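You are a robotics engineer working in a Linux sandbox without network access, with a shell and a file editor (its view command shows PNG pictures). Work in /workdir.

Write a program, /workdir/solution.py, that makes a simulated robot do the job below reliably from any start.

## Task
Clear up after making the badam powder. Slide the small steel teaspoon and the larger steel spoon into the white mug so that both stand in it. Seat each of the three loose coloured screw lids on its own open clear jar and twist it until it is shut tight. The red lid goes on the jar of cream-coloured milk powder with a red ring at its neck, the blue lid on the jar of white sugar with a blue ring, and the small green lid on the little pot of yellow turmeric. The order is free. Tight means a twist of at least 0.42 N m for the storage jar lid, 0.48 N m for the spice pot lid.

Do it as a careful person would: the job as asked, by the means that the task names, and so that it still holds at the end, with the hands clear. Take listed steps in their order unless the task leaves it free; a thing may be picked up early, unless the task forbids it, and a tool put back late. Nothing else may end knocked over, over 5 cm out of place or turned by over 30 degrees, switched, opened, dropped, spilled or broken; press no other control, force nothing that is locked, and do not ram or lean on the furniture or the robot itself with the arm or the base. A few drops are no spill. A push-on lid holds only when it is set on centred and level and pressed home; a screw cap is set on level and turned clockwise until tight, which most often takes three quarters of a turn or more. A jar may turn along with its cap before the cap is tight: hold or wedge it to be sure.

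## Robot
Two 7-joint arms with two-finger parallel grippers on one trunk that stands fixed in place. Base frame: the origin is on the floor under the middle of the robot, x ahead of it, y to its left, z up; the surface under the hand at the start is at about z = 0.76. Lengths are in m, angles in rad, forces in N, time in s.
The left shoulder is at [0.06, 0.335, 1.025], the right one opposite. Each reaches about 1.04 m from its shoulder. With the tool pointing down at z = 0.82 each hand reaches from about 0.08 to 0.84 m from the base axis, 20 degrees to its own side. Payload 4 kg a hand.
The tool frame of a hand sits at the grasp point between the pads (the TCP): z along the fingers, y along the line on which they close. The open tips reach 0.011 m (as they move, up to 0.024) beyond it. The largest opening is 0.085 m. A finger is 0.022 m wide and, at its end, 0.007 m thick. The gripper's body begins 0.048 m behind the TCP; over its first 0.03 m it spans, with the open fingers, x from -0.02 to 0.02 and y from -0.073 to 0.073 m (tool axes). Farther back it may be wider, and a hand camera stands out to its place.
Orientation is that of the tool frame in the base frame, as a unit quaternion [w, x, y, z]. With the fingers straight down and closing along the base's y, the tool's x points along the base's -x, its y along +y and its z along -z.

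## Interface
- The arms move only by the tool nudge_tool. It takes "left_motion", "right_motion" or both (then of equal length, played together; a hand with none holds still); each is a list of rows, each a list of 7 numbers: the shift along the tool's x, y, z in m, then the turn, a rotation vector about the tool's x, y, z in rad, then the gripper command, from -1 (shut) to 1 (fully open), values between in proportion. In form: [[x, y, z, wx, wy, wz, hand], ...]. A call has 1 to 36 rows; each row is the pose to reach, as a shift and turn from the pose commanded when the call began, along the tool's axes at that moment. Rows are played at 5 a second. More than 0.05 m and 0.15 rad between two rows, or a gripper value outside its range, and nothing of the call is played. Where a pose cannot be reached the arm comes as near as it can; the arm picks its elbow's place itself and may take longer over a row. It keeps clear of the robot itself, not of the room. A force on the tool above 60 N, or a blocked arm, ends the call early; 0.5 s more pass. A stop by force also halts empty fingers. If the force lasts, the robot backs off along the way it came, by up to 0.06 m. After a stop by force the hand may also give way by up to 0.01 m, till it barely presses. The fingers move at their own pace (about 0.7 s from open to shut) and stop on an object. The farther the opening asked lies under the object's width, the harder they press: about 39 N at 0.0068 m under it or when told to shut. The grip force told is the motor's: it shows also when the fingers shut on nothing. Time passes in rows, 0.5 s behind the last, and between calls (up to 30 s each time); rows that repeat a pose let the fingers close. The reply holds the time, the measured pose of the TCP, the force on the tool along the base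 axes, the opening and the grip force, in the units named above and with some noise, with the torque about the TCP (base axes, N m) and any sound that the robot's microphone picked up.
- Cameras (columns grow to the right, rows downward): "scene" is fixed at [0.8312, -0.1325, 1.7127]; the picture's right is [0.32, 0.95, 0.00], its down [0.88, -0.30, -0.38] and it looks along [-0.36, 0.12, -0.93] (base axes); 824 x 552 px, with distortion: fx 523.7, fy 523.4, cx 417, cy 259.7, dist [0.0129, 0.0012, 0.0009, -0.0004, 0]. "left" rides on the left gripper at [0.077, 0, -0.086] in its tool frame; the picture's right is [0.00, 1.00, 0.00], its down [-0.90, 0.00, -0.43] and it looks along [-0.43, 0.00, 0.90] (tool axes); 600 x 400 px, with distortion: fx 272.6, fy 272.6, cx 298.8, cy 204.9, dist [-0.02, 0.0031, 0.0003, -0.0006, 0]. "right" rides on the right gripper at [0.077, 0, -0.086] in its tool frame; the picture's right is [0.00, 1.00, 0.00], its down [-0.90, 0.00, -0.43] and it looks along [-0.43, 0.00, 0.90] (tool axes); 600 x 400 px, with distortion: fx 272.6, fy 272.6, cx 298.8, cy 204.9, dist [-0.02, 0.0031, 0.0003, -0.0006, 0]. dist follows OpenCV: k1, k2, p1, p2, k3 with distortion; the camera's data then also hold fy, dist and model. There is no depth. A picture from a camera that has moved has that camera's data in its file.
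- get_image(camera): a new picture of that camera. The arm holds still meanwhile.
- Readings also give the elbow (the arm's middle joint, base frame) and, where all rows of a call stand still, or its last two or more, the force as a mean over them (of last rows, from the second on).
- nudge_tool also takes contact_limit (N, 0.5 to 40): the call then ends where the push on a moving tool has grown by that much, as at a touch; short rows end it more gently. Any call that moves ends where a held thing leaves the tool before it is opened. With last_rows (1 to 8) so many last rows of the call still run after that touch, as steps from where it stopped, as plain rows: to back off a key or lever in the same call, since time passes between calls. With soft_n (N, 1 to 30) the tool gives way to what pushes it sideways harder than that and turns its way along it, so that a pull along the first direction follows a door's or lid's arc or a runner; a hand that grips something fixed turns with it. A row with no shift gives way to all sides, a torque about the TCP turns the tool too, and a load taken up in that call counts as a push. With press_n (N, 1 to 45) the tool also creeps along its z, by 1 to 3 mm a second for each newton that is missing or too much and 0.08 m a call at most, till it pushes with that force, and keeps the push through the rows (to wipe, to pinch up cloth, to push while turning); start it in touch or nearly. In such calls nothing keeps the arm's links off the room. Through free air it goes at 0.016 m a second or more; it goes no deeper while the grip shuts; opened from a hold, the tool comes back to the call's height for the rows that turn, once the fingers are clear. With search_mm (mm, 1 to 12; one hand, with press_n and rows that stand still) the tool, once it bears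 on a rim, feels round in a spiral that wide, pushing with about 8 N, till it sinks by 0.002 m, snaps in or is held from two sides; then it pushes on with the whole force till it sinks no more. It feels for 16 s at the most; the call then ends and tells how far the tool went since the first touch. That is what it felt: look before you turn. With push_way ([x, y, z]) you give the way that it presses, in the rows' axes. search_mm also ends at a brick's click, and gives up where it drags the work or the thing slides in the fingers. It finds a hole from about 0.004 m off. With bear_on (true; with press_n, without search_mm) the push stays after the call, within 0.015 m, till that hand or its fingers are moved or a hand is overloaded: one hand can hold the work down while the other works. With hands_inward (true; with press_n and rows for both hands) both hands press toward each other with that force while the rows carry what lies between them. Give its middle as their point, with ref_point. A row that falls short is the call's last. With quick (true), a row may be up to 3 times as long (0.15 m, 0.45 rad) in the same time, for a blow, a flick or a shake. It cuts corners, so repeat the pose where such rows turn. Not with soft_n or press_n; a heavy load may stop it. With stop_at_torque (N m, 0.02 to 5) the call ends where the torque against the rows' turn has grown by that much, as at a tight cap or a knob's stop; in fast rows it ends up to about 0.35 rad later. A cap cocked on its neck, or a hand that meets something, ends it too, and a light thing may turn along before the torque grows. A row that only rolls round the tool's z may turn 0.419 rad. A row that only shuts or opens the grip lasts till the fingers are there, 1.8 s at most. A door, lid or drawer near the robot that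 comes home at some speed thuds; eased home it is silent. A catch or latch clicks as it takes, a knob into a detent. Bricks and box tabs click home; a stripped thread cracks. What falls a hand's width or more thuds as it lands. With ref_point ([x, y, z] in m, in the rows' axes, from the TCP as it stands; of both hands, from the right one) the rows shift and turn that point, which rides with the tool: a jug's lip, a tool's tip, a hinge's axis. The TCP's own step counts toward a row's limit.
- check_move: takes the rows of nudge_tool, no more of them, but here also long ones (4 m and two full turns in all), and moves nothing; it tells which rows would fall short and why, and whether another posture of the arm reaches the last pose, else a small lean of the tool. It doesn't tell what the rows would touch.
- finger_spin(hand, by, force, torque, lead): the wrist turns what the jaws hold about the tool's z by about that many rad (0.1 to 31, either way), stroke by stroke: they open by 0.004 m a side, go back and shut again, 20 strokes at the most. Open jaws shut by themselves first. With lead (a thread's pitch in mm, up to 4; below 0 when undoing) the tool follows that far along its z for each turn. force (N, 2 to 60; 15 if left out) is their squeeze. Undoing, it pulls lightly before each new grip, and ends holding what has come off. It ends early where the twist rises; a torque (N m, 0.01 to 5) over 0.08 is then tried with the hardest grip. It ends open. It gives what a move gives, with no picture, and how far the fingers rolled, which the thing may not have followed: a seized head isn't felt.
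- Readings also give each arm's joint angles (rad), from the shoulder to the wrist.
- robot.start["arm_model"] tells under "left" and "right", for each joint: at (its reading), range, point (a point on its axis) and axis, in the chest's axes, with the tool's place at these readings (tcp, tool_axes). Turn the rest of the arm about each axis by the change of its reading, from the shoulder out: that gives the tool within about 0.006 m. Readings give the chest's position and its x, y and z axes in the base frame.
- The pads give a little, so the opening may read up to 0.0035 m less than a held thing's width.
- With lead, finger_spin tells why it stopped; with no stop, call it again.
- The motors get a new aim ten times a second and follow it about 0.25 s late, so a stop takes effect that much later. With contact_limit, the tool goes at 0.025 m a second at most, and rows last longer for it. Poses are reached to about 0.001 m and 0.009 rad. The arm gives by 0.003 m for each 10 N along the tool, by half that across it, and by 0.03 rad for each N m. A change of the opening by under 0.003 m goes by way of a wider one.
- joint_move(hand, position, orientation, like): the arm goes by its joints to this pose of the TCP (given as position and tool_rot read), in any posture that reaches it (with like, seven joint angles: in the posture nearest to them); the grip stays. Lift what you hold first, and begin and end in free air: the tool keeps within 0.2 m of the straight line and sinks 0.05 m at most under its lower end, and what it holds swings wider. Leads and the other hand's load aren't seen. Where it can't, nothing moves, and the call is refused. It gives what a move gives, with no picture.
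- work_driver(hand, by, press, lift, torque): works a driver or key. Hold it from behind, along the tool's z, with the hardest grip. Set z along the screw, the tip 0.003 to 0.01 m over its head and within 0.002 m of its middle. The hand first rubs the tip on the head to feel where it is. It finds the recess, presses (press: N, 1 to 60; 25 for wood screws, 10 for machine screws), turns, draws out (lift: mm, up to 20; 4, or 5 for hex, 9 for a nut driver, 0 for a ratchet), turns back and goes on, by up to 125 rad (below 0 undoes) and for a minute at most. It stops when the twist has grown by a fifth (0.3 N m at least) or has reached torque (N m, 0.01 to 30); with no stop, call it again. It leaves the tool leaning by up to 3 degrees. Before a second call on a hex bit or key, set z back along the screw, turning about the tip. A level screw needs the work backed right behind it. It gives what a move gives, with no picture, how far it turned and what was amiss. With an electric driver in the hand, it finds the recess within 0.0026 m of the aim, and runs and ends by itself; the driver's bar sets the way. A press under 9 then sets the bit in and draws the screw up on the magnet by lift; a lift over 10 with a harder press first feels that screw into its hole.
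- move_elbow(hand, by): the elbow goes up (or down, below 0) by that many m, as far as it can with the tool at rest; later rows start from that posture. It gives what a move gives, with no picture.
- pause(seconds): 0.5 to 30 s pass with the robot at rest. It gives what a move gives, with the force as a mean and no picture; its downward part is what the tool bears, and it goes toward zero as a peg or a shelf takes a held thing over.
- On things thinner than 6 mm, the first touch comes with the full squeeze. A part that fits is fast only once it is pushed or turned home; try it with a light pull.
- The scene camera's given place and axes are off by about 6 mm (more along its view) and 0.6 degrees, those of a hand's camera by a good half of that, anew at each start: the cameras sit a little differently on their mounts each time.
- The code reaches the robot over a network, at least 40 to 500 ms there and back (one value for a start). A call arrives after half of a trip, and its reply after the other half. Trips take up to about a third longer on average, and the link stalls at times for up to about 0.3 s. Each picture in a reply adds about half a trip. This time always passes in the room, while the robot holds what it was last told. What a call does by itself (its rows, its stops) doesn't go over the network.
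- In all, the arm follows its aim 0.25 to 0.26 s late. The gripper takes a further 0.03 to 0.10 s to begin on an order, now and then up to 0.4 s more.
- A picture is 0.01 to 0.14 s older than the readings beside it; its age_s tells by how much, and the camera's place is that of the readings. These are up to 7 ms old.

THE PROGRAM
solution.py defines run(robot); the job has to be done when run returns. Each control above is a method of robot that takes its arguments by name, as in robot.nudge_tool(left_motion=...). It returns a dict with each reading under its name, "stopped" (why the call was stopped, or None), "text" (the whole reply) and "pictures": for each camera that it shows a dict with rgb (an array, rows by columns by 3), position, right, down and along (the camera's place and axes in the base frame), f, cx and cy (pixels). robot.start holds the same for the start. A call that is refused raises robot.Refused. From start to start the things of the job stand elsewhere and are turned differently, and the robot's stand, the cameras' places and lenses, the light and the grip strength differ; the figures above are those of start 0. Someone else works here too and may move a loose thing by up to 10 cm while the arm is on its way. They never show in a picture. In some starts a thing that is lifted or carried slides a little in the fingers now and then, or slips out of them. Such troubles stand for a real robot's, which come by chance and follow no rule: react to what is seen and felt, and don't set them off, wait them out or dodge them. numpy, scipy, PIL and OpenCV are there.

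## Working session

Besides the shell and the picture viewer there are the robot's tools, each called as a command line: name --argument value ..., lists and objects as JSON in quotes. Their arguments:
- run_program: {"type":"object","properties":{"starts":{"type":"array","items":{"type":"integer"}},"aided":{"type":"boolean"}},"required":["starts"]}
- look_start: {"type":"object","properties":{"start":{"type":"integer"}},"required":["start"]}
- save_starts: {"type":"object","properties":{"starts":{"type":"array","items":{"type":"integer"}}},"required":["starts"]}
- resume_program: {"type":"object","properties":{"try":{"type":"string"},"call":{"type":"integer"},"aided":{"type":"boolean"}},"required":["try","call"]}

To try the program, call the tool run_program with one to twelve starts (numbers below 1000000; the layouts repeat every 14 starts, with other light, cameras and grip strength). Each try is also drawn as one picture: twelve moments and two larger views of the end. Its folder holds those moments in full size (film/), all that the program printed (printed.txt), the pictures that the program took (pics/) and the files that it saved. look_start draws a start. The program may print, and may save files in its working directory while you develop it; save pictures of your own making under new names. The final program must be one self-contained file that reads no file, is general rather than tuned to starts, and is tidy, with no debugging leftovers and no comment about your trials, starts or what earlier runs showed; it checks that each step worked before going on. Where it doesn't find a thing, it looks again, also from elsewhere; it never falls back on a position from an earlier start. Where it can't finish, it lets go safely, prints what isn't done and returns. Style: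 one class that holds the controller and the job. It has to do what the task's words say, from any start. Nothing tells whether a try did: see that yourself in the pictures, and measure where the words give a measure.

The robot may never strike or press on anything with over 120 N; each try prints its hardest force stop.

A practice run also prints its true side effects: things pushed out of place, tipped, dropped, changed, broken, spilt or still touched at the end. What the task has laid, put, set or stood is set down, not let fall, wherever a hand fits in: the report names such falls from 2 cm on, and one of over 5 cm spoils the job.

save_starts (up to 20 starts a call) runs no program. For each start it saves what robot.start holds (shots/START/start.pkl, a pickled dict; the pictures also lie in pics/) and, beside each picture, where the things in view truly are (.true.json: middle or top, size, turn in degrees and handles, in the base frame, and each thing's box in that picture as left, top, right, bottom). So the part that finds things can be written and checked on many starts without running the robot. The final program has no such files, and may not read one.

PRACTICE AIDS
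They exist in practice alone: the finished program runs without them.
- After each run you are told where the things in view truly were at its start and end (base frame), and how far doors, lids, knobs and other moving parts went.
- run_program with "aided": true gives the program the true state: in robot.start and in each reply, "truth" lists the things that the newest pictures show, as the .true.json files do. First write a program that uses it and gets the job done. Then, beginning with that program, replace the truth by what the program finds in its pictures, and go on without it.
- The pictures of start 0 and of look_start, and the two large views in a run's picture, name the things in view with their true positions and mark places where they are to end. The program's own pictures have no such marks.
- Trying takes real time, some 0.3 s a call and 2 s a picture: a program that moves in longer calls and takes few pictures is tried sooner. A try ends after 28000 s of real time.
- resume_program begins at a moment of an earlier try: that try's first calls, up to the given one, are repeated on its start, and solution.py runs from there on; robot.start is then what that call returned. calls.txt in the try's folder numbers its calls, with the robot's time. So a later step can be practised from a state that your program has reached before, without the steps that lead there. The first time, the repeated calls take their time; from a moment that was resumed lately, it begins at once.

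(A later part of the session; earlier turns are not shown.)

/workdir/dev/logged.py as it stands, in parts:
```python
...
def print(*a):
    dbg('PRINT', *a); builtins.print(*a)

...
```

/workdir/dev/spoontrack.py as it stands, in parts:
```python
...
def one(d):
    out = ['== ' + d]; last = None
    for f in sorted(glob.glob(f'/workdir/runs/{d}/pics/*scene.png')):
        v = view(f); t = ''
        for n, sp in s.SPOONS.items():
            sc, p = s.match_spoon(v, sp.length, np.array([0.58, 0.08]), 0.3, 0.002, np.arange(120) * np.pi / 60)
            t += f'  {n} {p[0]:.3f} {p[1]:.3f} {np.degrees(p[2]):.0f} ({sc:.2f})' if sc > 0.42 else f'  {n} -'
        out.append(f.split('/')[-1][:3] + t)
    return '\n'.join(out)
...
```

run_program --starts '[212,213,314,415,516,617,718,819,920,1021,1122,1223]'

```text
start 212: the program ran to its end; ended at 710 s after 347 calls; force stops 0; side effects: none; picture: runs/043_start212/film.png
truly, at the start (base frame, m): teaspoon middle [0.386, -0.063, 0.767], turned -22.0 degrees; mug top [0.88, -0.057, 0.767], turned 21.0 degrees; spoon middle [0.43, 0.083, 0.769], turned 143.0 degrees; storage jar middle [0.62, -0.05, 0.821], turned -90.0 degrees; storage jar middle [0.63, 0.15, 0.821], turned -90.0 degrees; spice pot middle [0.676, -0.224, 0.804], turned -12.0 degrees; storage jar lid middle [0.48, 0.25, 0.767], turned -90.0 degrees; storage jar lid middle [0.45, -0.17, 0.767], turned -90.0 degrees; spice pot lid middle [0.5, -0.32, 0.767], turned -90.0 degrees
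truly, at the end (base frame, m): teaspoon middle [0.903, -0.065, 0.831], turned -142.0 degrees; mug top [0.88, -0.057, 0.767], turned 21.0 degrees; spoon middle [0.904, -0.046, 0.843], turned -149.0 degrees; storage jar middle [0.616, -0.039, 0.821], turned -78.0 degrees; storage jar middle [0.624, 0.153, 0.821], turned -89.0 degrees; spice pot middle [0.68, -0.217, 0.804], turned -15.0 degrees
truly, parts that move: kitchen scale tare button slides from 0 (shut) to 2 (open) mm: -0 at the start, -0 to -0 on the way, -0 at the end; dial turns from 0 (shut) to 355 (open) degrees: 0 at the start, 0 to 0 on the way, 0 at the end; mixer speed dial turns from 0 (shut) to 120 (open) degrees: 0 at the start, 0 to 0 on the way, 0 at the end; mixer pulse button slides from 0 (shut) to 4 (open) mm: -0 at the start, -0 to -0 on the way, -0 at the end
The red lid is tight: it bore a twist of 0.65 N m.
The blue lid is tight: it bore a twist of 0.60 N m.
Setback: the left hand stopped short: stopped in row 8 (left hand): the held thing left the tool; the commanded pose is now the measured one.
Setback: the fingers missed the spoon.
The green lid is tight: it bore a twist of 0.65 N m.

start 213: the program ran to its end; ended at 521 s after 276 calls; force stops 0; side effects: none; picture: runs/043_start213/film.png
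truly, at the start (base frame, m): teaspoon middle [0.378, 0.178, 0.767], turned -135.0 degrees; mug top [0.862, 0.039, 0.767], turned 120.0 degrees; spoon middle [0.356, 0.368, 0.769], turned -87.0 degrees; storage jar middle [0.62, 0.0, 0.821], turned -90.0 degrees; storage jar middle [0.63, 0.2, 0.821], turned -90.0 degrees; spice pot middle [0.586, -0.149, 0.804], turned -52.0 degrees; storage jar lid middle [0.48, 0.3, 0.767], turned -90.0 degrees; storage jar lid middle [0.45, -0.12, 0.767], turned -90.0 degrees; spice pot lid middle [0.5, -0.27, 0.767], turned -90.0 degrees
truly, at the end (base frame, m): teaspoon middle [0.871, 0.025, 0.827], turned 175.0 degrees; mug top [0.862, 0.039, 0.767], turned 120.0 degrees; spoon middle [0.893, 0.035, 0.846], turned 153.0 degrees; storage jar middle [0.62, 0.009, 0.821], turned -86.0 degrees; storage jar middle [0.627, 0.209, 0.821], turned -89.0 degrees; spice pot middle [0.588, -0.142, 0.804], turned -55.0 degrees; storage jar lid middle [0.627, 0.209, 0.879], turned 9.0 degrees; dial middle [0.67, -0.525, 0.808], turned to 0.0 degrees (shut 0.0, open 355.0)
truly, parts that move: dial turns from 0 (shut) to 355 (open) degrees: 0 at the start, 0 to 0 on the way, 0 at the end; kitchen scale tare button slides from 0 (shut) to 2 (open) mm: -0 at the start, -0 to -0 on the way, -0 at the end; mixer speed dial turns from 0 (shut) to 120 (open) degrees: 0 at the start, 0 to 0 on the way, 0 at the end; mixer pulse button slides from 0 (shut) to 4 (open) mm: -0 at the start, -0 to -0 on the way, -0 at the end; mixer motor coupler turns from 0 (shut) to 360 (open) degrees: -0 at the start, -0 to -0 on the way, -0 at the end
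The red lid is tight: it bore a twist of 0.62 N m.
The blue lid is tight: it bore a twist of 0.63 N m.
The green lid is tight: it bore a twist of 0.69 N m.

start 314: the program ran to its end; ended at 499 s after 270 calls; force stops 0; side effects: none; picture: runs/043_start314/film.png
truly, at the start (base frame, m): teaspoon middle [0.414, 0.022, 0.767], turned 117.0 degrees; mug top [0.927, 0.244, 0.767], turned -78.0 degrees; spoon middle [0.383, 0.276, 0.769], turned 81.0 degrees; storage jar middle [0.62, 0.0, 0.821], turned -90.0 degrees; storage jar middle [0.63, 0.2, 0.821], turned -90.0 degrees; spice pot middle [0.558, -0.171, 0.804], turned 162.0 degrees; storage jar lid middle [0.45, -0.12, 0.767], turned -90.0 degrees; spice pot lid middle [0.5, -0.27, 0.767], turned -90.0 degrees; storage jar lid middle [0.48, 0.3, 0.767], turned -90.0 degrees; big grinder jar lid middle [0.671, -0.346, 0.78], turned -70.0 degrees; big grinder jar middle [0.92, -0.177, 0.833], turned -90.0 degrees
truly, at the end (base frame, m): teaspoon middle [0.943, 0.236, 0.828], turned -165.0 degrees; mug top [0.927, 0.244, 0.767], turned -78.0 degrees; spoon middle [0.954, 0.255, 0.846], turned 177.0 degrees; storage jar middle [0.616, 0.007, 0.821], turned -82.0 degrees; storage jar middle [0.628, 0.201, 0.821], turned -83.0 degrees; spice pot middle [0.56, -0.164, 0.804], turned 158.0 degrees; spice pot lid middle [0.56, -0.164, 0.844], turned 10.0 degrees; storage jar lid middle [0.628, 0.201, 0.879], turned 17.0 degrees; dial middle [0.67, -0.525, 0.808], turned to 0.0 degrees (shut 0.0, open 355.0)
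truly, parts that move: dial turns from 0 (shut) to 355 (open) degrees: 0 at the start, 0 to 0 on the way, 0 at the end; kitchen scale tare button slides from 0 (shut) to 2 (open) mm: -0 at the start, -0 to -0 on the way, -0 at the end; mixer speed dial turns from 0 (shut) to 120 (open) degrees: 0 at the start, 0 to 0 on the way, 0 at the end; mixer motor coupler turns from 0 (shut) to 360 (open) degrees: -0 at the start, -0 to -0 on the way, -0 at the end
The red lid is tight: it bore a twist of 0.57 N m.
The blue lid is tight: it bore a twist of 0.59 N m.
The green lid is tight: it bore a twist of 0.63 N m.

start 415: the program ran to its end; ended at 548 s after 273 calls; force stops 0; side effects: none; picture: runs/043_start415/film.png
truly, at the start (base frame, m): teaspoon middle [0.534, -0.008, 0.767], turned -75.0 degrees; mug top [0.809, 0.028, 0.767], turned -121.0 degrees; spoon middle [0.524, 0.139, 0.769], turned -21.0 degrees; storage jar middle [0.67, -0.05, 0.821], turned -90.0 degrees; storage jar middle [0.68, 0.15, 0.821], turned -90.0 degrees; spice pot middle [0.725, -0.226, 0.804], turned -126.0 degrees; storage jar lid middle [0.5, -0.17, 0.767], turned -90.0 degrees; storage jar lid middle [0.53, 0.25, 0.767], turned -90.0 degrees; spice pot lid middle [0.55, -0.32, 0.767], turned -90.0 degrees
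truly, at the end (base frame, m): teaspoon middle [0.82, 0.009, 0.83], turned 175.0 degrees; mug top [0.809, 0.028, 0.767], turned -121.0 degrees; spoon middle [0.833, 0.044, 0.844], turned -160.0 degrees; storage jar middle [0.669, -0.048, 0.821], turned -92.0 degrees; storage jar middle [0.681, 0.152, 0.821], turned -87.0 degrees; spice pot middle [0.726, -0.221, 0.804], turned -134.0 degrees
truly, parts that move: kitchen scale tare button slides from 0 (shut) to 2 (open) mm: -0 at the start, -0 to -0 on the way, -0 at the end; dial turns from 0 (shut) to 355 (open) degrees: 0 at the start, 0 to 0 on the way, 0 at the end; mixer speed dial turns from 0 (shut) to 120 (open) degrees: 0 at the start, 0 to 0 on the way, 0 at the end; mixer pulse button slides from 0 (shut) to 4 (open) mm: -0 at the start, -0 to -0 on the way, -0 at the end
The red lid is tight: it bore a twist of 0.62 N m.
The blue lid is tight: it bore a twist of 0.68 N m.
The green lid is tight: it bore a twist of 0.68 N m.

start 516: the program ran to its end; ended at 685 s after 358 calls; force stops 0; side effects: none; picture: runs/043_start516/film.png
truly, at the start (base frame, m): teaspoon middle [0.552, 0.059, 0.767], turned 89.0 degrees; mug top [0.899, 0.042, 0.767], turned 16.0 degrees; spoon middle [0.529, 0.171, 0.769], turned 2.0 degrees; storage jar middle [0.72, 0.05, 0.821], turned -90.0 degrees; storage jar middle [0.73, 0.25, 0.821], turned -90.0 degrees; spice pot middle [0.784, -0.147, 0.804], turned -2.0 degrees; spice pot lid middle [0.6, -0.22, 0.767], turned -90.0 degrees; storage jar lid middle [0.55, -0.07, 0.767], turned -90.0 degrees; big grinder jar lid middle [0.771, -0.296, 0.78], turned -70.0 degrees; storage jar lid middle [0.58, 0.35, 0.767], turned -90.0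 degrees; dial middle [0.77, -0.475, 0.808], turned to 0.0 degrees (shut 0.0, open 355.0)
truly, at the end (base frame, m): teaspoon middle [0.919, 0.042, 0.83], turned -134.0 degrees; mug top [0.899, 0.042, 0.767], turned 16.0 degrees; spoon middle [0.921, 0.06, 0.844], turned -158.0 degrees; storage jar middle [0.722, 0.051, 0.821], turned -89.0 degrees; storage jar middle [0.728, 0.252, 0.821], turned -87.0 degrees; spice pot middle [0.792, -0.139, 0.804], turned -6.0 degrees
truly, parts that move: dial turns from 0 (shut) to 355 (open) degrees: 0 at the start, 0 to 0 on the way, 0 at the end; kitchen scale tare button slides from 0 (shut) to 2 (open) mm: -0 at the start, -0 to -0 on the way, -0 at the end; mixer speed dial turns from 0 (shut) to 120 (open) degrees: 0 at the start, 0 to 0 on the way, 0 at the end
The red lid is tight: it bore a twist of 0.57 N m.
The blue lid is tight: it bore a twist of 0.62 N m.
Setback: the fingers missed the teaspoon.
Setback: the right hand stopped short: stopped in row 8 (right hand): the held thing left the tool; the commanded pose is now the measured one.
The green lid is tight: it bore a twist of 0.63 N m.

start 617: the program ran to its end; ended at 585 s after 305 calls; force stops 0; side effects: none; picture: runs/043_start617/film.png
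truly, at the start (base frame, m): teaspoon middle [0.476, -0.055, 0.767], turned 87.0 degrees; mug top [0.859, 0.166, 0.767], turned 19.0 degrees; spoon middle [0.481, 0.276, 0.769], turned 79.0 degrees; storage jar middle [0.72, 0.05, 0.821], turned -90.0 degrees; storage jar middle [0.73, 0.25, 0.821], turned -90.0 degrees; spice pot middle [0.689, -0.115, 0.804], turned 107.0 degrees; storage jar lid middle [0.55, -0.07, 0.767], turned -90.0 degrees; spice pot lid middle [0.6, -0.22, 0.767], turned -90.0 degrees; storage jar lid middle [0.58, 0.35, 0.767], turned -90.0 degrees
truly, at the end (base frame, m): teaspoon middle [0.879, 0.154, 0.83], turned -152.0 degrees; mug top [0.859, 0.166, 0.767], turned 19.0 degrees; spoon middle [0.885, 0.17, 0.843], turned -166.0 degrees; storage jar middle [0.724, 0.052, 0.821], turned -89.0 degrees; storage jar middle [0.728, 0.255, 0.821], turned -85.0 degrees; spice pot middle [0.69, -0.108, 0.804], turned 100.0 degrees
truly, parts that move: kitchen scale tare button slides from 0 (shut) to 2 (open) mm: -0 at the start, -0 to -0 on the way, -0 at the end; dial turns from 0 (shut) to 355 (open) degrees: 0 at the start, 0 to 0 on the way, 0 at the end; mixer speed dial turns from 0 (shut) to 120 (open) degrees: 0 at the start, 0 to 0 on the way, 0 at the end; mixer pulse button slides from 0 (shut) to 4 (open) mm: -0 at the start, -0 to -0 on the way, -0 at the end
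The red lid is tight: it bore a twist of 0.57 N m.
The blue lid is tight: it bore a twist of 0.62 N m.
Setback: the fingers missed the spoon.
The green lid is tight: it bore a twist of 0.63 N m.

start 718: the program ran to its end; ended at 637 s after 323 calls; force stops 0; side effects: none; picture: runs/043_start718/film.png
truly, at the start (base frame, m): teaspoon middle [0.467, 0.057, 0.767], turned 133.0 degrees; mug top [0.94, 0.107, 0.767], turned 147.0 degrees; spoon middle [0.5, 0.15, 0.769], turned 0.0 degrees; storage jar middle [0.67, 0.0, 0.821], turned -90.0 degrees; storage jar middle [0.68, 0.2, 0.821], turned -90.0 degrees; spice pot middle [0.604, -0.156, 0.804], turned -129.0 degrees; spice pot lid middle [0.55, -0.27, 0.767], turned -90.0 degrees; storage jar lid middle [0.5, -0.12, 0.767], turned -90.0 degrees; storage jar lid middle [0.53, 0.3, 0.767], turned -90.0 degrees; big grinder jar lid middle [0.721, -0.346, 0.78], turned -70.0 degrees; dial middle [0.72, -0.525, 0.808], turned to 0.0 degrees (shut 0.0, open 355.0); kitchen timer middle [0.72, -0.525, 0.777], turned -100.0 degrees
truly, at the end (base frame, m): teaspoon middle [0.947, 0.097, 0.825], turned 168.0 degrees; mug top [0.94, 0.107, 0.767], turned 147.0 degrees; spoon middle [0.969, 0.105, 0.845], turned 158.0 degrees; storage jar middle [0.669, 0.003, 0.821], turned -90.0 degrees; storage jar middle [0.681, 0.206, 0.821], turned -86.0 degrees; spice pot middle [0.607, -0.151, 0.804], turned -132.0 degrees
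truly, parts that move: dial turns from 0 (shut) to 355 (open) degrees: 0 at the start, 0 to 0 on the way, 0 at the end; kitchen scale tare button slides from 0 (shut) to 2 (open) mm: -0 at the start, -0 to -0 on the way, -0 at the end
The red lid is tight: it bore a twist of 0.62 N m.
The blue lid is tight: it bore a twist of 0.65 N m.
Setback: the fingers missed the teaspoon.
Setback: the left hand stopped short: stopped in row 3 (left hand): the held thing left the tool; the commanded pose is now the measured one.
Setback: the fingers missed the teaspoon.
The green lid is tight: it bore a twist of 0.69 N m.

start 819: the program ran to its end; ended at 550 s after 288 calls; force stops 0; side effects: none; picture: runs/043_start819/film.png
truly, at the start (base frame, m): teaspoon middle [0.469, 0.084, 0.767], turned 106.0 degrees; mug top [0.906, 0.189, 0.767], turned 154.0 degrees; spoon middle [0.5, 0.2, 0.769], turned 0.0 degrees; storage jar middle [0.67, 0.05, 0.821], turned -90.0 degrees; storage jar middle [0.68, 0.25, 0.821], turned -90.0 degrees; spice pot middle [0.662, -0.135, 0.804], turned 25.0 degrees; storage jar lid middle [0.5, -0.07, 0.767], turned -90.0 degrees; spice pot lid middle [0.55, -0.22, 0.767], turned -90.0 degrees; storage jar lid middle [0.53, 0.35, 0.767], turned -90.0 degrees; big grinder jar lid middle [0.721, -0.296, 0.78], turned -70.0 degrees
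truly, at the end (base frame, m): teaspoon middle [0.92, 0.18, 0.825], turned -167.0 degrees; mug top [0.906, 0.189, 0.767], turned 154.0 degrees; spoon middle [0.938, 0.193, 0.847], turned 169.0 degrees; storage jar middle [0.671, 0.054, 0.821], turned -88.0 degrees; storage jar middle [0.679, 0.251, 0.821], turned -86.0 degrees; spice pot middle [0.664, -0.128, 0.804], turned 24.0 degrees
truly, parts that move: kitchen scale tare button slides from 0 (shut) to 2 (open) mm: -0 at the start, -0 to -0 on the way, -0 at the end; dial turns from 0 (shut) to 355 (open) degrees: 0 at the start, 0 to 0 on the way, 0 at the end; mixer speed dial turns from 0 (shut) to 120 (open) degrees: 0 at the start, 0 to 0 on the way, 0 at the end; mixer pulse button slides from 0 (shut) to 4 (open) mm: -0 at the start, -0 to -0 on the way, -0 at the end
The red lid is tight: it bore a twist of 0.62 N m.
The blue lid is tight: it bore a twist of 0.59 N m.
Setback: the fingers missed the teaspoon.
Setback: the left hand stopped short: stopped in row 5 (left hand): the held thing left the tool; the commanded pose is now the measured one.
The green lid is tight: it bore a twist of 0.63 N m.

start 920: the program ran to its end; ended at 515 s after 266 calls; force stops 0; side effects: none; picture: runs/043_start920/film.png
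truly, at the start (base frame, m): teaspoon middle [0.516, 0.042, 0.767], turned -16.0 degrees; mug top [0.914, 0.176, 0.767], turned 131.0 degrees; spoon middle [0.461, 0.149, 0.769], turned 6.0 degrees; storage jar middle [0.67, 0.05, 0.821], turned -90.0 degrees; storage jar middle [0.68, 0.25, 0.821], turned -90.0 degrees; spice pot middle [0.723, -0.146, 0.804], turned 101.0 degrees; spice pot lid middle [0.55, -0.22, 0.767], turned -90.0 degrees; storage jar lid middle [0.5, -0.07, 0.767], turned -90.0 degrees; storage jar lid middle [0.53, 0.35, 0.767], turned -90.0 degrees; big grinder jar lid middle [0.721, -0.296, 0.78], turned -70.0 degrees; dial middle [0.72, -0.475, 0.808], turned to 0.0 degrees (shut 0.0, open 355.0); kitchen timer middle [0.72, -0.475, 0.777], turned -100.0 degrees
truly, at the end (base frame, m): teaspoon middle [0.927, 0.163, 0.827], turned -174.0 degrees; mug top [0.914, 0.176, 0.767], turned 131.0 degrees; spoon middle [0.945, 0.182, 0.846], turned 171.0 degrees; storage jar middle [0.671, 0.056, 0.821], turned -90.0 degrees; storage jar middle [0.678, 0.255, 0.821], turned -86.0 degrees; spice pot middle [0.725, -0.139, 0.804], turned 97.0 degrees
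truly, parts that move: dial turns from 0 (shut) to 355 (open) degrees: 0 at the start, 0 to 0 on the way, 0 at the end; kitchen scale tare button slides from 0 (shut) to 2 (open) mm: -0 at the start, -0 to -0 on the way, -0 at the end; mixer speed dial turns from 0 (shut) to 120 (open) degrees: 0 at the start, 0 to 0 on the way, 0 at the end; mixer pulse button slides from 0 (shut) to 4 (open) mm: -0 at the start, -0 to -0 on the way, -0 at the end
The red lid is tight: it bore a twist of 0.58 N m.
The blue lid is tight: it bore a twist of 0.61 N m.
The green lid is tight: it bore a twist of 0.62 N m.

start 1021: the program ran to its end; ended at 561 s after 281 calls; force stops 0; side effects: none; picture: runs/043_start1021/film.png
truly, at the start (base frame, m): teaspoon middle [0.429, -0.019, 0.767], turned -60.0 degrees; mug top [0.981, 0.165, 0.767], turned 144.0 degrees; spoon middle [0.453, 0.14, 0.769], turned -168.0 degrees; storage jar middle [0.67, -0.05, 0.821], turned -90.0 degrees; storage jar middle [0.68, 0.15, 0.821], turned -90.0 degrees; spice pot middle [0.745, -0.233, 0.804], turned -127.0 degrees; storage jar lid middle [0.53, 0.25, 0.767], turned -90.0 degrees; storage jar lid middle [0.5, -0.17, 0.767], turned -90.0 degrees; spice pot lid middle [0.55, -0.32, 0.767], turned -90.0 degrees
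truly, at the end (base frame, m): teaspoon middle [0.998, 0.145, 0.832], turned 97.0 degrees; mug top [0.981, 0.165, 0.767], turned 144.0 degrees; spoon middle [1.009, 0.165, 0.844], turned 166.0 degrees; storage jar middle [0.664, -0.042, 0.821], turned -91.0 degrees; storage jar middle [0.679, 0.154, 0.821], turned -91.0 degrees; spice pot middle [0.749, -0.223, 0.804], turned -130.0 degrees
truly, parts that move: kitchen scale tare button slides from 0 (shut) to 2 (open) mm: -0 at the start, -0 to -0 on the way, -0 at the end; dial turns from 0 (shut) to 355 (open) degrees: 0 at the start, 0 to 0 on the way, 0 at the end; mixer speed dial turns from 0 (shut) to 120 (open) degrees: 0 at the start, 0 to 0 on the way, 0 at the end; mixer pulse button slides from 0 (shut) to 4 (open) mm: -0 at the start, -0 to -0 on the way, -0 at the end
The red lid is tight: it bore a twist of 0.55 N m.
The blue lid is tight: it bore a twist of 0.60 N m.
Setback: the left hand stopped short: stopped in row 7 (left hand): the held thing left the tool; the commanded pose is now the measured one.
The green lid is tight: it bore a twist of 0.64 N m.

start 1122: the program ran to its end; ended at 619 s after 316 calls; force stops 0; side effects: none; picture: runs/043_start1122/film.png
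truly, at the start (base frame, m): teaspoon middle [0.386, -0.063, 0.767], turned -22.0 degrees; mug top [0.88, -0.057, 0.767], turned 21.0 degrees; spoon middle [0.43, 0.083, 0.769], turned 143.0 degrees; storage jar middle [0.62, -0.05, 0.821], turned -90.0 degrees; storage jar middle [0.63, 0.15, 0.821], turned -90.0 degrees; spice pot middle [0.676, -0.224, 0.804], turned -12.0 degrees; spice pot lid middle [0.5, -0.32, 0.767], turned -90.0 degrees; storage jar lid middle [0.45, -0.17, 0.767], turned -90.0 degrees; big grinder jar lid middle [0.671, -0.396, 0.78], turned -70.0 degrees; storage jar lid middle [0.48, 0.25, 0.767], turned -90.0 degrees; dial middle [0.67, -0.575, 0.808], turned to 0.0 degrees (shut 0.0, open 355.0)
truly, at the end (base frame, m): teaspoon middle [0.9, -0.059, 0.828], turned -131.0 degrees; mug top [0.88, -0.057, 0.767], turned 21.0 degrees; spoon middle [0.907, -0.064, 0.844], turned 152.0 degrees; storage jar middle [0.616, -0.042, 0.821], turned -99.0 degrees; storage jar middle [0.631, 0.152, 0.821], turned -86.0 degrees; spice pot middle [0.68, -0.217, 0.804], turned -14.0 degrees
truly, parts that move: dial turns from 0 (shut) to 355 (open) degrees: 0 at the start, 0 to 0 on the way, 0 at the end; kitchen scale tare button slides from 0 (shut) to 2 (open) mm: -0 at the start, -0 to -0 on the way, -0 at the end; mixer speed dial turns from 0 (shut) to 120 (open) degrees: 0 at the start, 0 to 0 on the way, 0 at the end; big grinder jar lid pin slides from 0 (shut) to 3 (open) mm: -0 at the start, -0 to -0 on the way, -0 at the end; mixer pulse button slides from 0 (shut) to 4 (open) mm: -0 at the start, -0 to -0 on the way, -0 at the end
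The red lid is tight: it bore a twist of 0.66 N m.
The blue lid is tight: it bore a twist of 0.57 N m.
Setback: the fingers missed the spoon.
The green lid is tight: it bore a twist of 0.61 N m.

start 1223: the program ran to its end; ended at 545 s after 285 calls; force stops 0; side effects: none; picture: runs/043_start1223/film.png
truly, at the start (base frame, m): teaspoon middle [0.447, 0.034, 0.767], turned -179.0 degrees; mug top [0.93, 0.022, 0.767], turned -120.0 degrees; spoon middle [0.514, 0.182, 0.769], turned 176.0 degrees; storage jar middle [0.67, 0.0, 0.821], turned -90.0 degrees; storage jar middle [0.68, 0.2, 0.821], turned -90.0 degrees; spice pot middle [0.738, -0.188, 0.804], turned -9.0 degrees; storage jar lid middle [0.5, -0.12, 0.767], turned -90.0 degrees; storage jar lid middle [0.53, 0.3, 0.767], turned -90.0 degrees; spice pot lid middle [0.55, -0.27, 0.767], turned -90.0 degrees
truly, at the end (base frame, m): teaspoon middle [0.945, 0.008, 0.829], turned -178.0 degrees; mug top [0.93, 0.022, 0.767], turned -120.0 degrees; spoon middle [0.96, 0.022, 0.845], turned 159.0 degrees; storage jar middle [0.669, 0.004, 0.821], turned -90.0 degrees; storage jar middle [0.68, 0.2, 0.821], turned -88.0 degrees; spice pot middle [0.741, -0.179, 0.804], turned -13.0 degrees
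truly, parts that move: kitchen scale tare button slides from 0 (shut) to 2 (open) mm: -0 at the start, -0 to -0 on the way, -0 at the end; dial turns from 0 (shut) to 355 (open) degrees: 0 at the start, 0 to 0 on the way, 0 at the end; mixer speed dial turns from 0 (shut) to 120 (open) degrees: 0 at the start, 0 to 0 on the way, 0 at the end; mixer pulse button slides from 0 (shut) to 4 (open) mm: -0 at the start, -0 to -0 on the way, -0 at the end; mixer motor coupler turns from 0 (shut) to 360 (open) degrees: -0 at the start, -0 to -0 on the way, -0 at the end
The red lid is tight: it bore a twist of 0.64 N m.
The blue lid is tight: it bore a twist of 0.58 N m.
The green lid is tight: it bore a twist of 0.74 N m.
```

```bash
cd /workdir; cp solution.py final_043.py; cp -r src src_bak7; python3 dev/ends.py 043
```

```text
(no output)
```

View /tmp/ends.png

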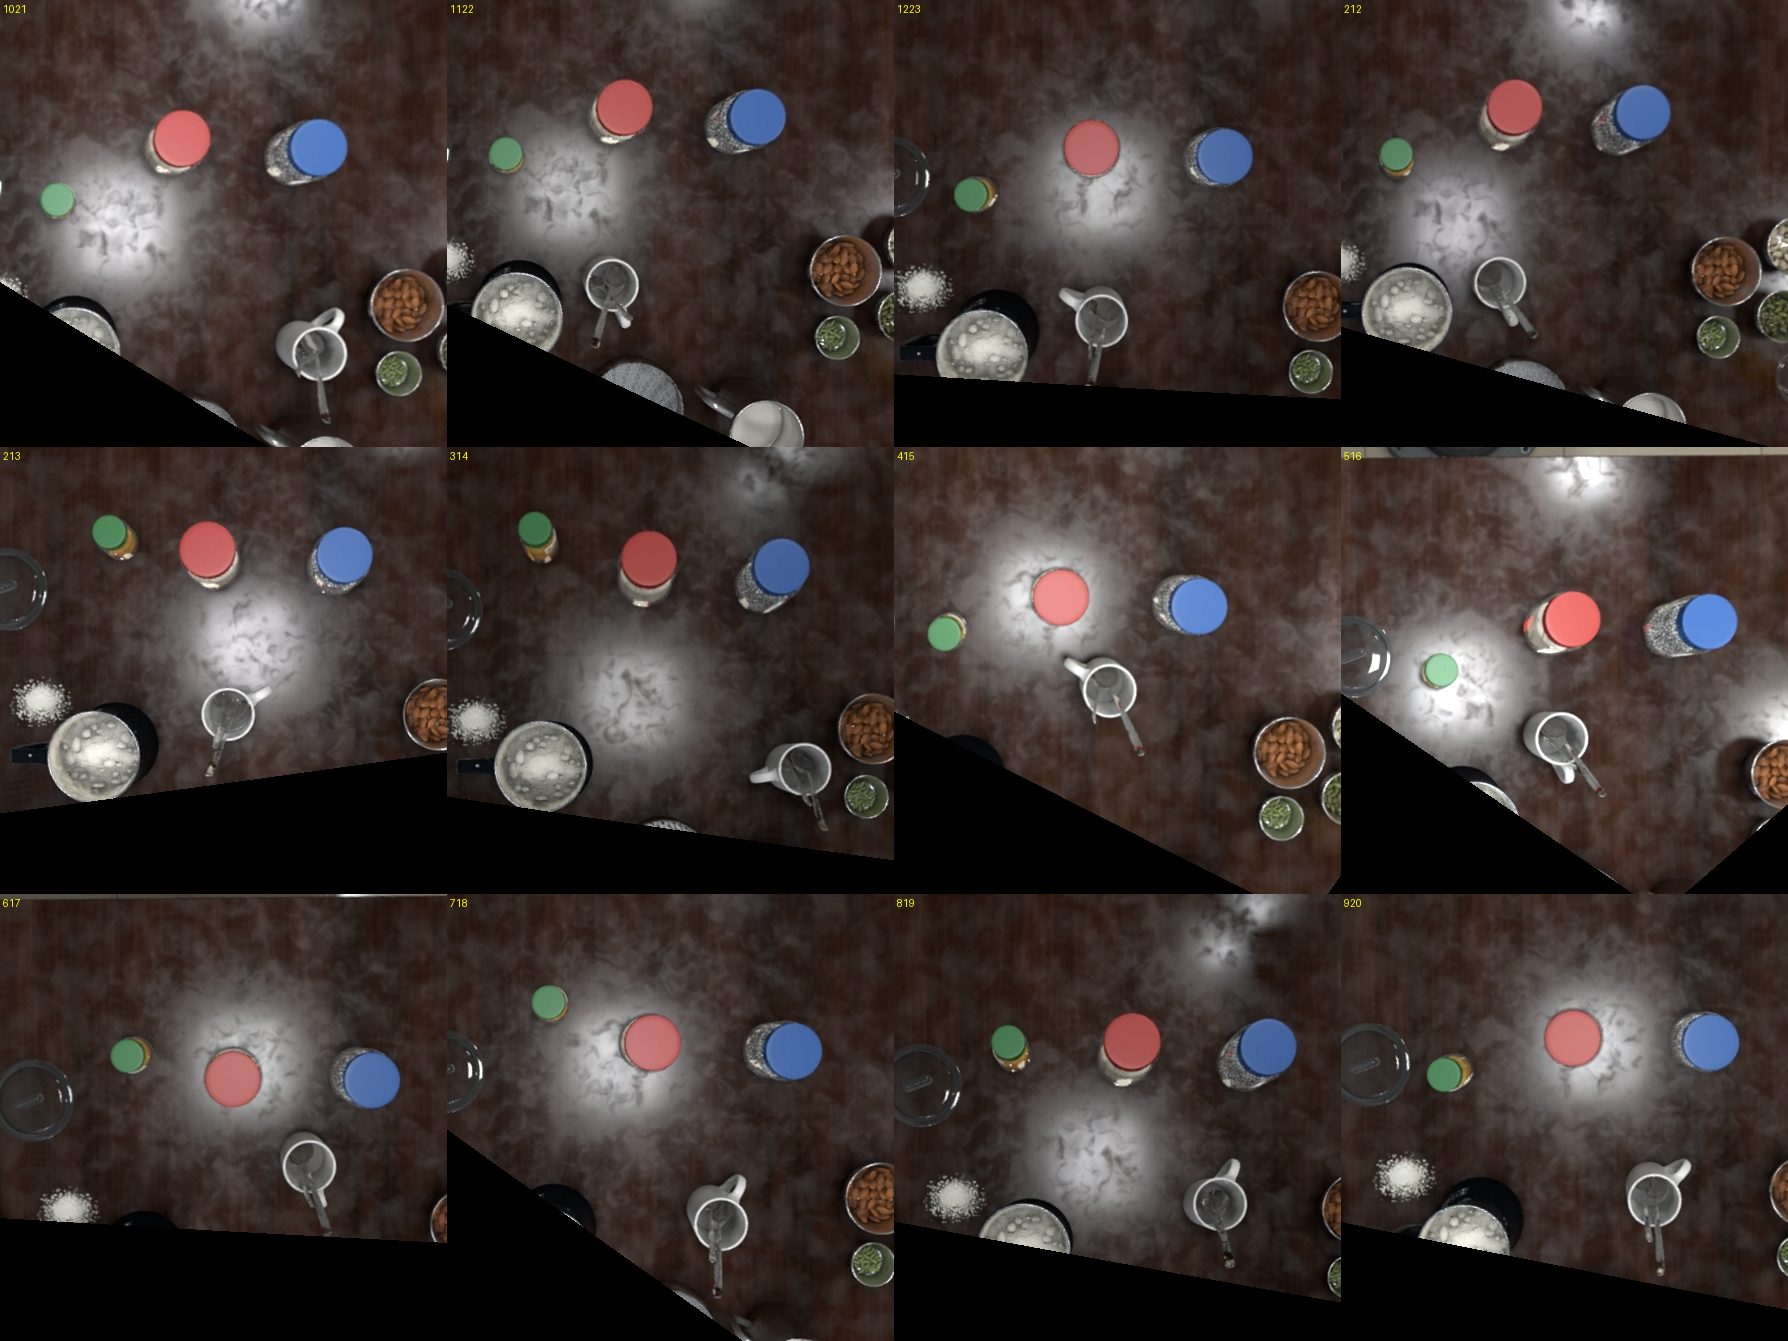

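```bash
cd /workdir; sed -i 's/Pool(4)/Pool(2)/' dev/spoontrack.py; sed -i "s#for f in sorted(glob.glob(f'/workdir/runs/{d}/pics/\*scene.png')):#for f in sorted(glob.glob(f'/workdir/runs/{d}/pics/*scene.png'))[4:]:#" dev/spoontrack.py; OMP_NUM_THREADS=1 python3 dev/spoontrack.py 043_start212 043_start516 043_start718 043_start819 043_start1021 043_start617 043_start1122; for s in 212 516 718 819 1021; do echo $s $(ls runs/043_start$s/pics | grep png | awk -F_ '$1>=190' | sed 's/.png//' | tr '\n' ' '); done
```

```text
== 043_start212
198  teaspoon 0.387 -0.067 -21 (0.56)  spoon -
199  teaspoon 0.387 -0.067 -21 (0.56)  spoon -
227  teaspoon -  spoon -
228  teaspoon -  spoon -
229  teaspoon -  spoon -
248  teaspoon -  spoon -
249  teaspoon -  spoon -
269  teaspoon -  spoon -
273  teaspoon -  spoon -
332  teaspoon -  spoon -
333  teaspoon -  spoon -
390  teaspoon -  spoon -
== 043_start516
200  teaspoon -  spoon 0.516 0.153 6 (0.47)
201  teaspoon -  spoon 0.516 0.153 6 (0.48)
223  teaspoon 0.605 0.049 90 (0.64)  spoon 0.516 0.153 6 (0.48)
224  teaspoon 0.605 0.049 90 (0.64)  spoon 0.516 0.153 6 (0.47)
253  teaspoon -  spoon 0.516 0.153 6 (0.48)
254  teaspoon -  spoon 0.516 0.153 6 (0.48)
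255  teaspoon -  spoon 0.516 0.153 6 (0.48)
274  teaspoon -  spoon 0.490 0.159 3 (0.46)
275  teaspoon -  spoon 0.490 0.159 3 (0.46)
305  teaspoon -  spoon -
306  teaspoon -  spoon -
400  teaspoon -  spoon -
== 043_start718
188  teaspoon 0.471 0.059 135 (0.67)  spoon 0.500 0.155 0 (0.55)
189  teaspoon 0.471 0.059 135 (0.67)  spoon 0.502 0.155 0 (0.55)
209  teaspoon 0.455 -0.019 135 (0.64)  spoon 0.502 0.155 0 (0.54)
210  teaspoon 0.455 -0.019 135 (0.64)  spoon 0.502 0.155 0 (0.55)
230  teaspoon 0.441 -0.043 153 (0.59)  spoon 0.500 0.155 0 (0.55)
231  teaspoon 0.441 -0.043 153 (0.60)  spoon 0.500 0.155 0 (0.56)
251  teaspoon 0.441 -0.049 153 (0.59)  spoon 0.500 0.155 0 (0.55)
252  teaspoon 0.441 -0.049 153 (0.59)  spoon 0.502 0.155 0 (0.55)
279  teaspoon 0.441 -0.049 153 (0.60)  spoon -
280  teaspoon 0.441 -0.049 153 (0.58)  spoon -
336  teaspoon 0.441 -0.049 153 (0.59)  spoon -
337  teaspoon 0.441 -0.049 153 (0.59)  spoon -
363  teaspoon -  spoon -
364  teaspoon -  spoon -
== 043_start819
193  teaspoon 0.473 0.083 108 (0.56)  spoon -
194  teaspoon 0.475 0.083 111 (0.56)  spoon -
214  teaspoon 0.435 0.055 108 (0.60)  spoon -
215  teaspoon 0.435 0.055 108 (0.60)  spoon -
241  teaspoon -  spoon -
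242  teaspoon -  spoon -
243  teaspoon -  spoon -
270  teaspoon -  spoon -
271  teaspoon -  spoon -
328  teaspoon -  spoon -
== 043_start1021
208  teaspoon -  spoon -
209  teaspoon -  spoon -
232  teaspoon -  spoon -
233  teaspoon -  spoon -
234  teaspoon -  spoon -
262  teaspoon -  spoon -
263  teaspoon -  spoon -
322  teaspoon -  spoon -
== 043_start617
201  teaspoon 0.479 -0.063 90 (0.65)  spoon 0.480 0.269 81 (0.65)
202  teaspoon 0.479 -0.063 90 (0.65)  spoon 0.480 0.269 81 (0.65)
229  teaspoon -  spoon 0.480 0.269 81 (0.66)
230  teaspoon -  spoon 0.480 0.269 81 (0.65)
231  teaspoon -  spoon 0.480 0.269 81 (0.65)
251  teaspoon -  spoon 0.516 0.219 78 (0.65)
252  teaspoon -  spoon 0.516 0.219 78 (0.65)
287  teaspoon -  spoon -
288  teaspoon -  spoon -
346  teaspoon -  spoon -
== 043_start1122
201  teaspoon 0.383 -0.059 -21 (0.66)  spoon -
202  teaspoon 0.383 -0.059 -21 (0.67)  spoon -
229  teaspoon -  spoon -
230  teaspoon -  spoon -
231  teaspoon -  spoon -
251  teaspoon -  spoon 0.492 0.081 141 (0.43)
252  teaspoon -  spoon 0.492 0.081 141 (0.43)
300  teaspoon -  spoon -
301  teaspoon -  spoon -
358  teaspoon -  spoon -
212 198_scene 199_scene 202_right 204_right 218_right 227_scene 228_scene 229_scene 232_left 234_left 248_scene 249_scene 252_right 254_right 269_scene 271_left 273_scene 276_right 278_right 297_right 303_right 305_right 323_right 332_scene 333_scene 336_right 338_right 339_right 345_right 346_right 351_right 363_right 373_right 390_scene
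516 200_scene 201_scene 204_right 206_right 223_scene 224_scene 227_right 229_right 244_right 253_scene 254_scene 255_scene 258_right 260_right 274_scene 275_scene 278_right 280_right 296_right 305_scene 306_scene 309_right 311_right 312_right 318_right 319_right 325_right 328_right 329_right 335_right 338_right 339_right 346_right 356_right 366_right 375_right 385_right 400_scene
718 192_left 194_left 209_scene 210_scene 213_left 215_left 230_scene 231_scene 234_left 236_left 251_scene 252_scene 255_left 257_left 270_left 279_scene 280_scene 283_right 285_right 286_right 292_right 293_right 299_right 310_right 319_right 336_scene 337_scene 340_left 342_left 354_left 363_scene 364_scene
819 193_scene 194_scene 197_left 199_left 214_scene 215_scene 218_left 220_left 233_left 241_scene 242_scene 243_scene 246_left 248_left 261_left 270_scene 271_scene 274_right 276_right 277_right 283_right 284_right 290_right 302_right 311_right 328_scene
1021 208_scene 209_scene 212_left 214_left 227_left 232_scene 233_scene 234_scene 237_left 239_left 253_left 262_scene 263_scene 266_right 268_right 269_right 276_right 277_right 284_right 296_right 306_right 322_scene
```

```bash
cd /workdir; for s in 1021 819 920; do echo; echo == $s; python3 - <<E
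L=[l.split() for l in open('runs/043_start$s/calls.txt')]
import glob
P=sorted(f.split('/')[-1][:-4] for f in glob.glob('runs/043_start$s/pics/*.png'))[3:]
k=0; out=[]; last=0
for l in L:
    t=float(l[1]); s=f"{l[0]}:{l[3][:5]}({t-last:.1f})"; last=t
    if l[3]=='get_image': s+='='+P[k]; k+=1
    out.append((int(l[0]),s))
lo={1021:172,819:178,920:160}[$s]
print(' '.join(s for n,s in out if lo<=n<=lo+62))
E
done
```

```text
== 1021
172:nudge(1.3) 173:nudge(1.1) 174:joint(4.4) 175:get_i(0.2)=208_scene 176:get_i(2.4)=209_scene 177:joint(11.5) 178:nudge(1.3) 179:get_i(0.2)=212_left 180:nudge(2.1) 181:get_i(0.2)=214_left 182:nudge(2.1) 183:nudge(1.9) 184:nudge(1.8) 185:nudge(1.1) 186:nudge(1.0) 187:nudge(1.2) 188:nudge(0.9) 189:nudge(0.9) 190:nudge(1.3) 191:nudge(2.3) 192:joint(8.6) 193:get_i(0.1)=227_left 194:nudge(2.2) 195:nudge(0.9) 196:joint(4.1) 197:get_i(0.1)=232_scene 198:get_i(0.4)=233_scene 199:get_i(2.0)=234_scene 200:joint(5.2) 201:nudge(1.3) 202:get_i(0.3)=237_left 203:nudge(2.4) 204:get_i(0.2)=239_left 205:nudge(2.2) 206:nudge(1.8) 207:nudge(1.3) 208:nudge(1.8) 209:nudge(1.4) 210:nudge(1.6) 211:nudge(1.3) 212:nudge(1.1) 213:nudge(1.1) 214:nudge(1.3) 215:nudge(2.3) 216:joint(3.5) 217:get_i(0.2)=253_left 218:nudge(2.8) 219:nudge(5.6) 220:nudge(1.4) 221:nudge(1.3) 222:nudge(1.3) 223:nudge(1.1) 224:joint(4.9) 225:get_i(0.2)=262_scene 226:get_i(0.3)=263_scene 227:joint(6.4) 228:nudge(1.5) 229:get_i(0.1)=266_right 230:nudge(1.9) 231:get_i(0.1)=268_right 232:get_i(0.3)=269_right 233:nudge(1.6) 234:nudge(1.3)

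== 819
178:nudge(1.2) 179:nudge(2.2) 180:joint(4.8) 181:get_i(0.1)=214_scene 182:get_i(5.1)=215_scene 183:joint(4.9) 184:nudge(1.2) 185:get_i(0.1)=218_left 186:nudge(2.0) 187:get_i(0.1)=220_left 188:nudge(1.8) 189:nudge(1.8) 190:nudge(1.7) 191:nudge(1.3) 192:nudge(1.0) 193:nudge(1.0) 194:nudge(1.0) 195:nudge(0.8) 196:nudge(1.2) 197:nudge(2.3) 198:joint(4.2) 199:get_i(0.1)=233_left 200:nudge(2.6) 201:nudge(5.6) 202:nudge(1.3) 203:nudge(1.2) 204:nudge(1.4) 205:joint(5.5) 206:get_i(0.1)=241_scene 207:get_i(0.2)=242_scene 208:get_i(2.5)=243_scene 209:joint(7.1) 210:nudge(1.2) 211:get_i(0.1)=246_left 212:nudge(2.1) 213:get_i(0.1)=248_left 214:nudge(2.3) 215:nudge(1.8) 216:nudge(1.8) 217:nudge(0.8) 218:nudge(1.5) 219:nudge(0.9) 220:nudge(1.0) 221:nudge(1.3) 222:nudge(1.2) 223:nudge(2.2) 224:joint(8.7) 225:get_i(0.1)=261_left 226:nudge(2.7) 227:nudge(5.6) 228:nudge(0.8) 229:nudge(1.2) 230:nudge(1.0) 231:nudge(1.0) 232:joint(5.4) 233:get_i(0.1)=270_scene 234:get_i(0.2)=271_scene 235:joint(6.3) 236:nudge(1.4) 237:get_i(0.1)=274_right 238:nudge(1.7) 239:get_i(0.0)=276_right 240:get_i(0.3)=277_right

== 920
160:get_i(2.1)=191_scene 161:joint(7.3) 162:nudge(1.1) 163:get_i(0.1)=194_left 164:nudge(2.0) 165:get_i(0.0)=196_left 166:nudge(2.0) 167:nudge(1.8) 168:nudge(1.7) 169:nudge(0.8) 170:nudge(1.0) 171:nudge(1.5) 172:nudge(0.8) 173:nudge(0.7) 174:nudge(1.2) 175:nudge(2.2) 176:joint(8.7) 177:get_i(0.1)=209_left 178:nudge(2.7) 179:nudge(5.7) 180:nudge(1.2) 181:nudge(1.2) 182:nudge(1.2) 183:nudge(1.4) 184:joint(5.4) 185:get_i(0.1)=218_scene 186:get_i(0.2)=219_scene 187:get_i(2.2)=220_scene 188:joint(6.5) 189:nudge(1.2) 190:get_i(0.0)=223_left 191:nudge(2.3) 192:get_i(0.1)=225_left 193:nudge(2.0) 194:nudge(1.8) 195:nudge(1.7) 196:nudge(1.3) 197:nudge(1.0) 198:nudge(1.7) 199:nudge(1.0) 200:nudge(1.0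) 201:nudge(1.2) 202:nudge(2.4) 203:joint(8.2) 204:get_i(0.1)=238_left 205:nudge(2.7) 206:nudge(4.8) 207:nudge(1.2) 208:nudge(1.2) 209:nudge(1.2) 210:nudge(1.2) 211:joint(5.4) 212:get_i(0.0)=247_scene 213:get_i(0.2)=248_scene 214:joint(6.6) 215:nudge(1.4) 216:get_i(0.0)=251_right 217:nudge(1.7) 218:get_i(0.1)=253_right 219:get_i(0.2)=254_right 220:nudge(1.4) 221:nudge(1.4) 222:nudge(1.7)
```

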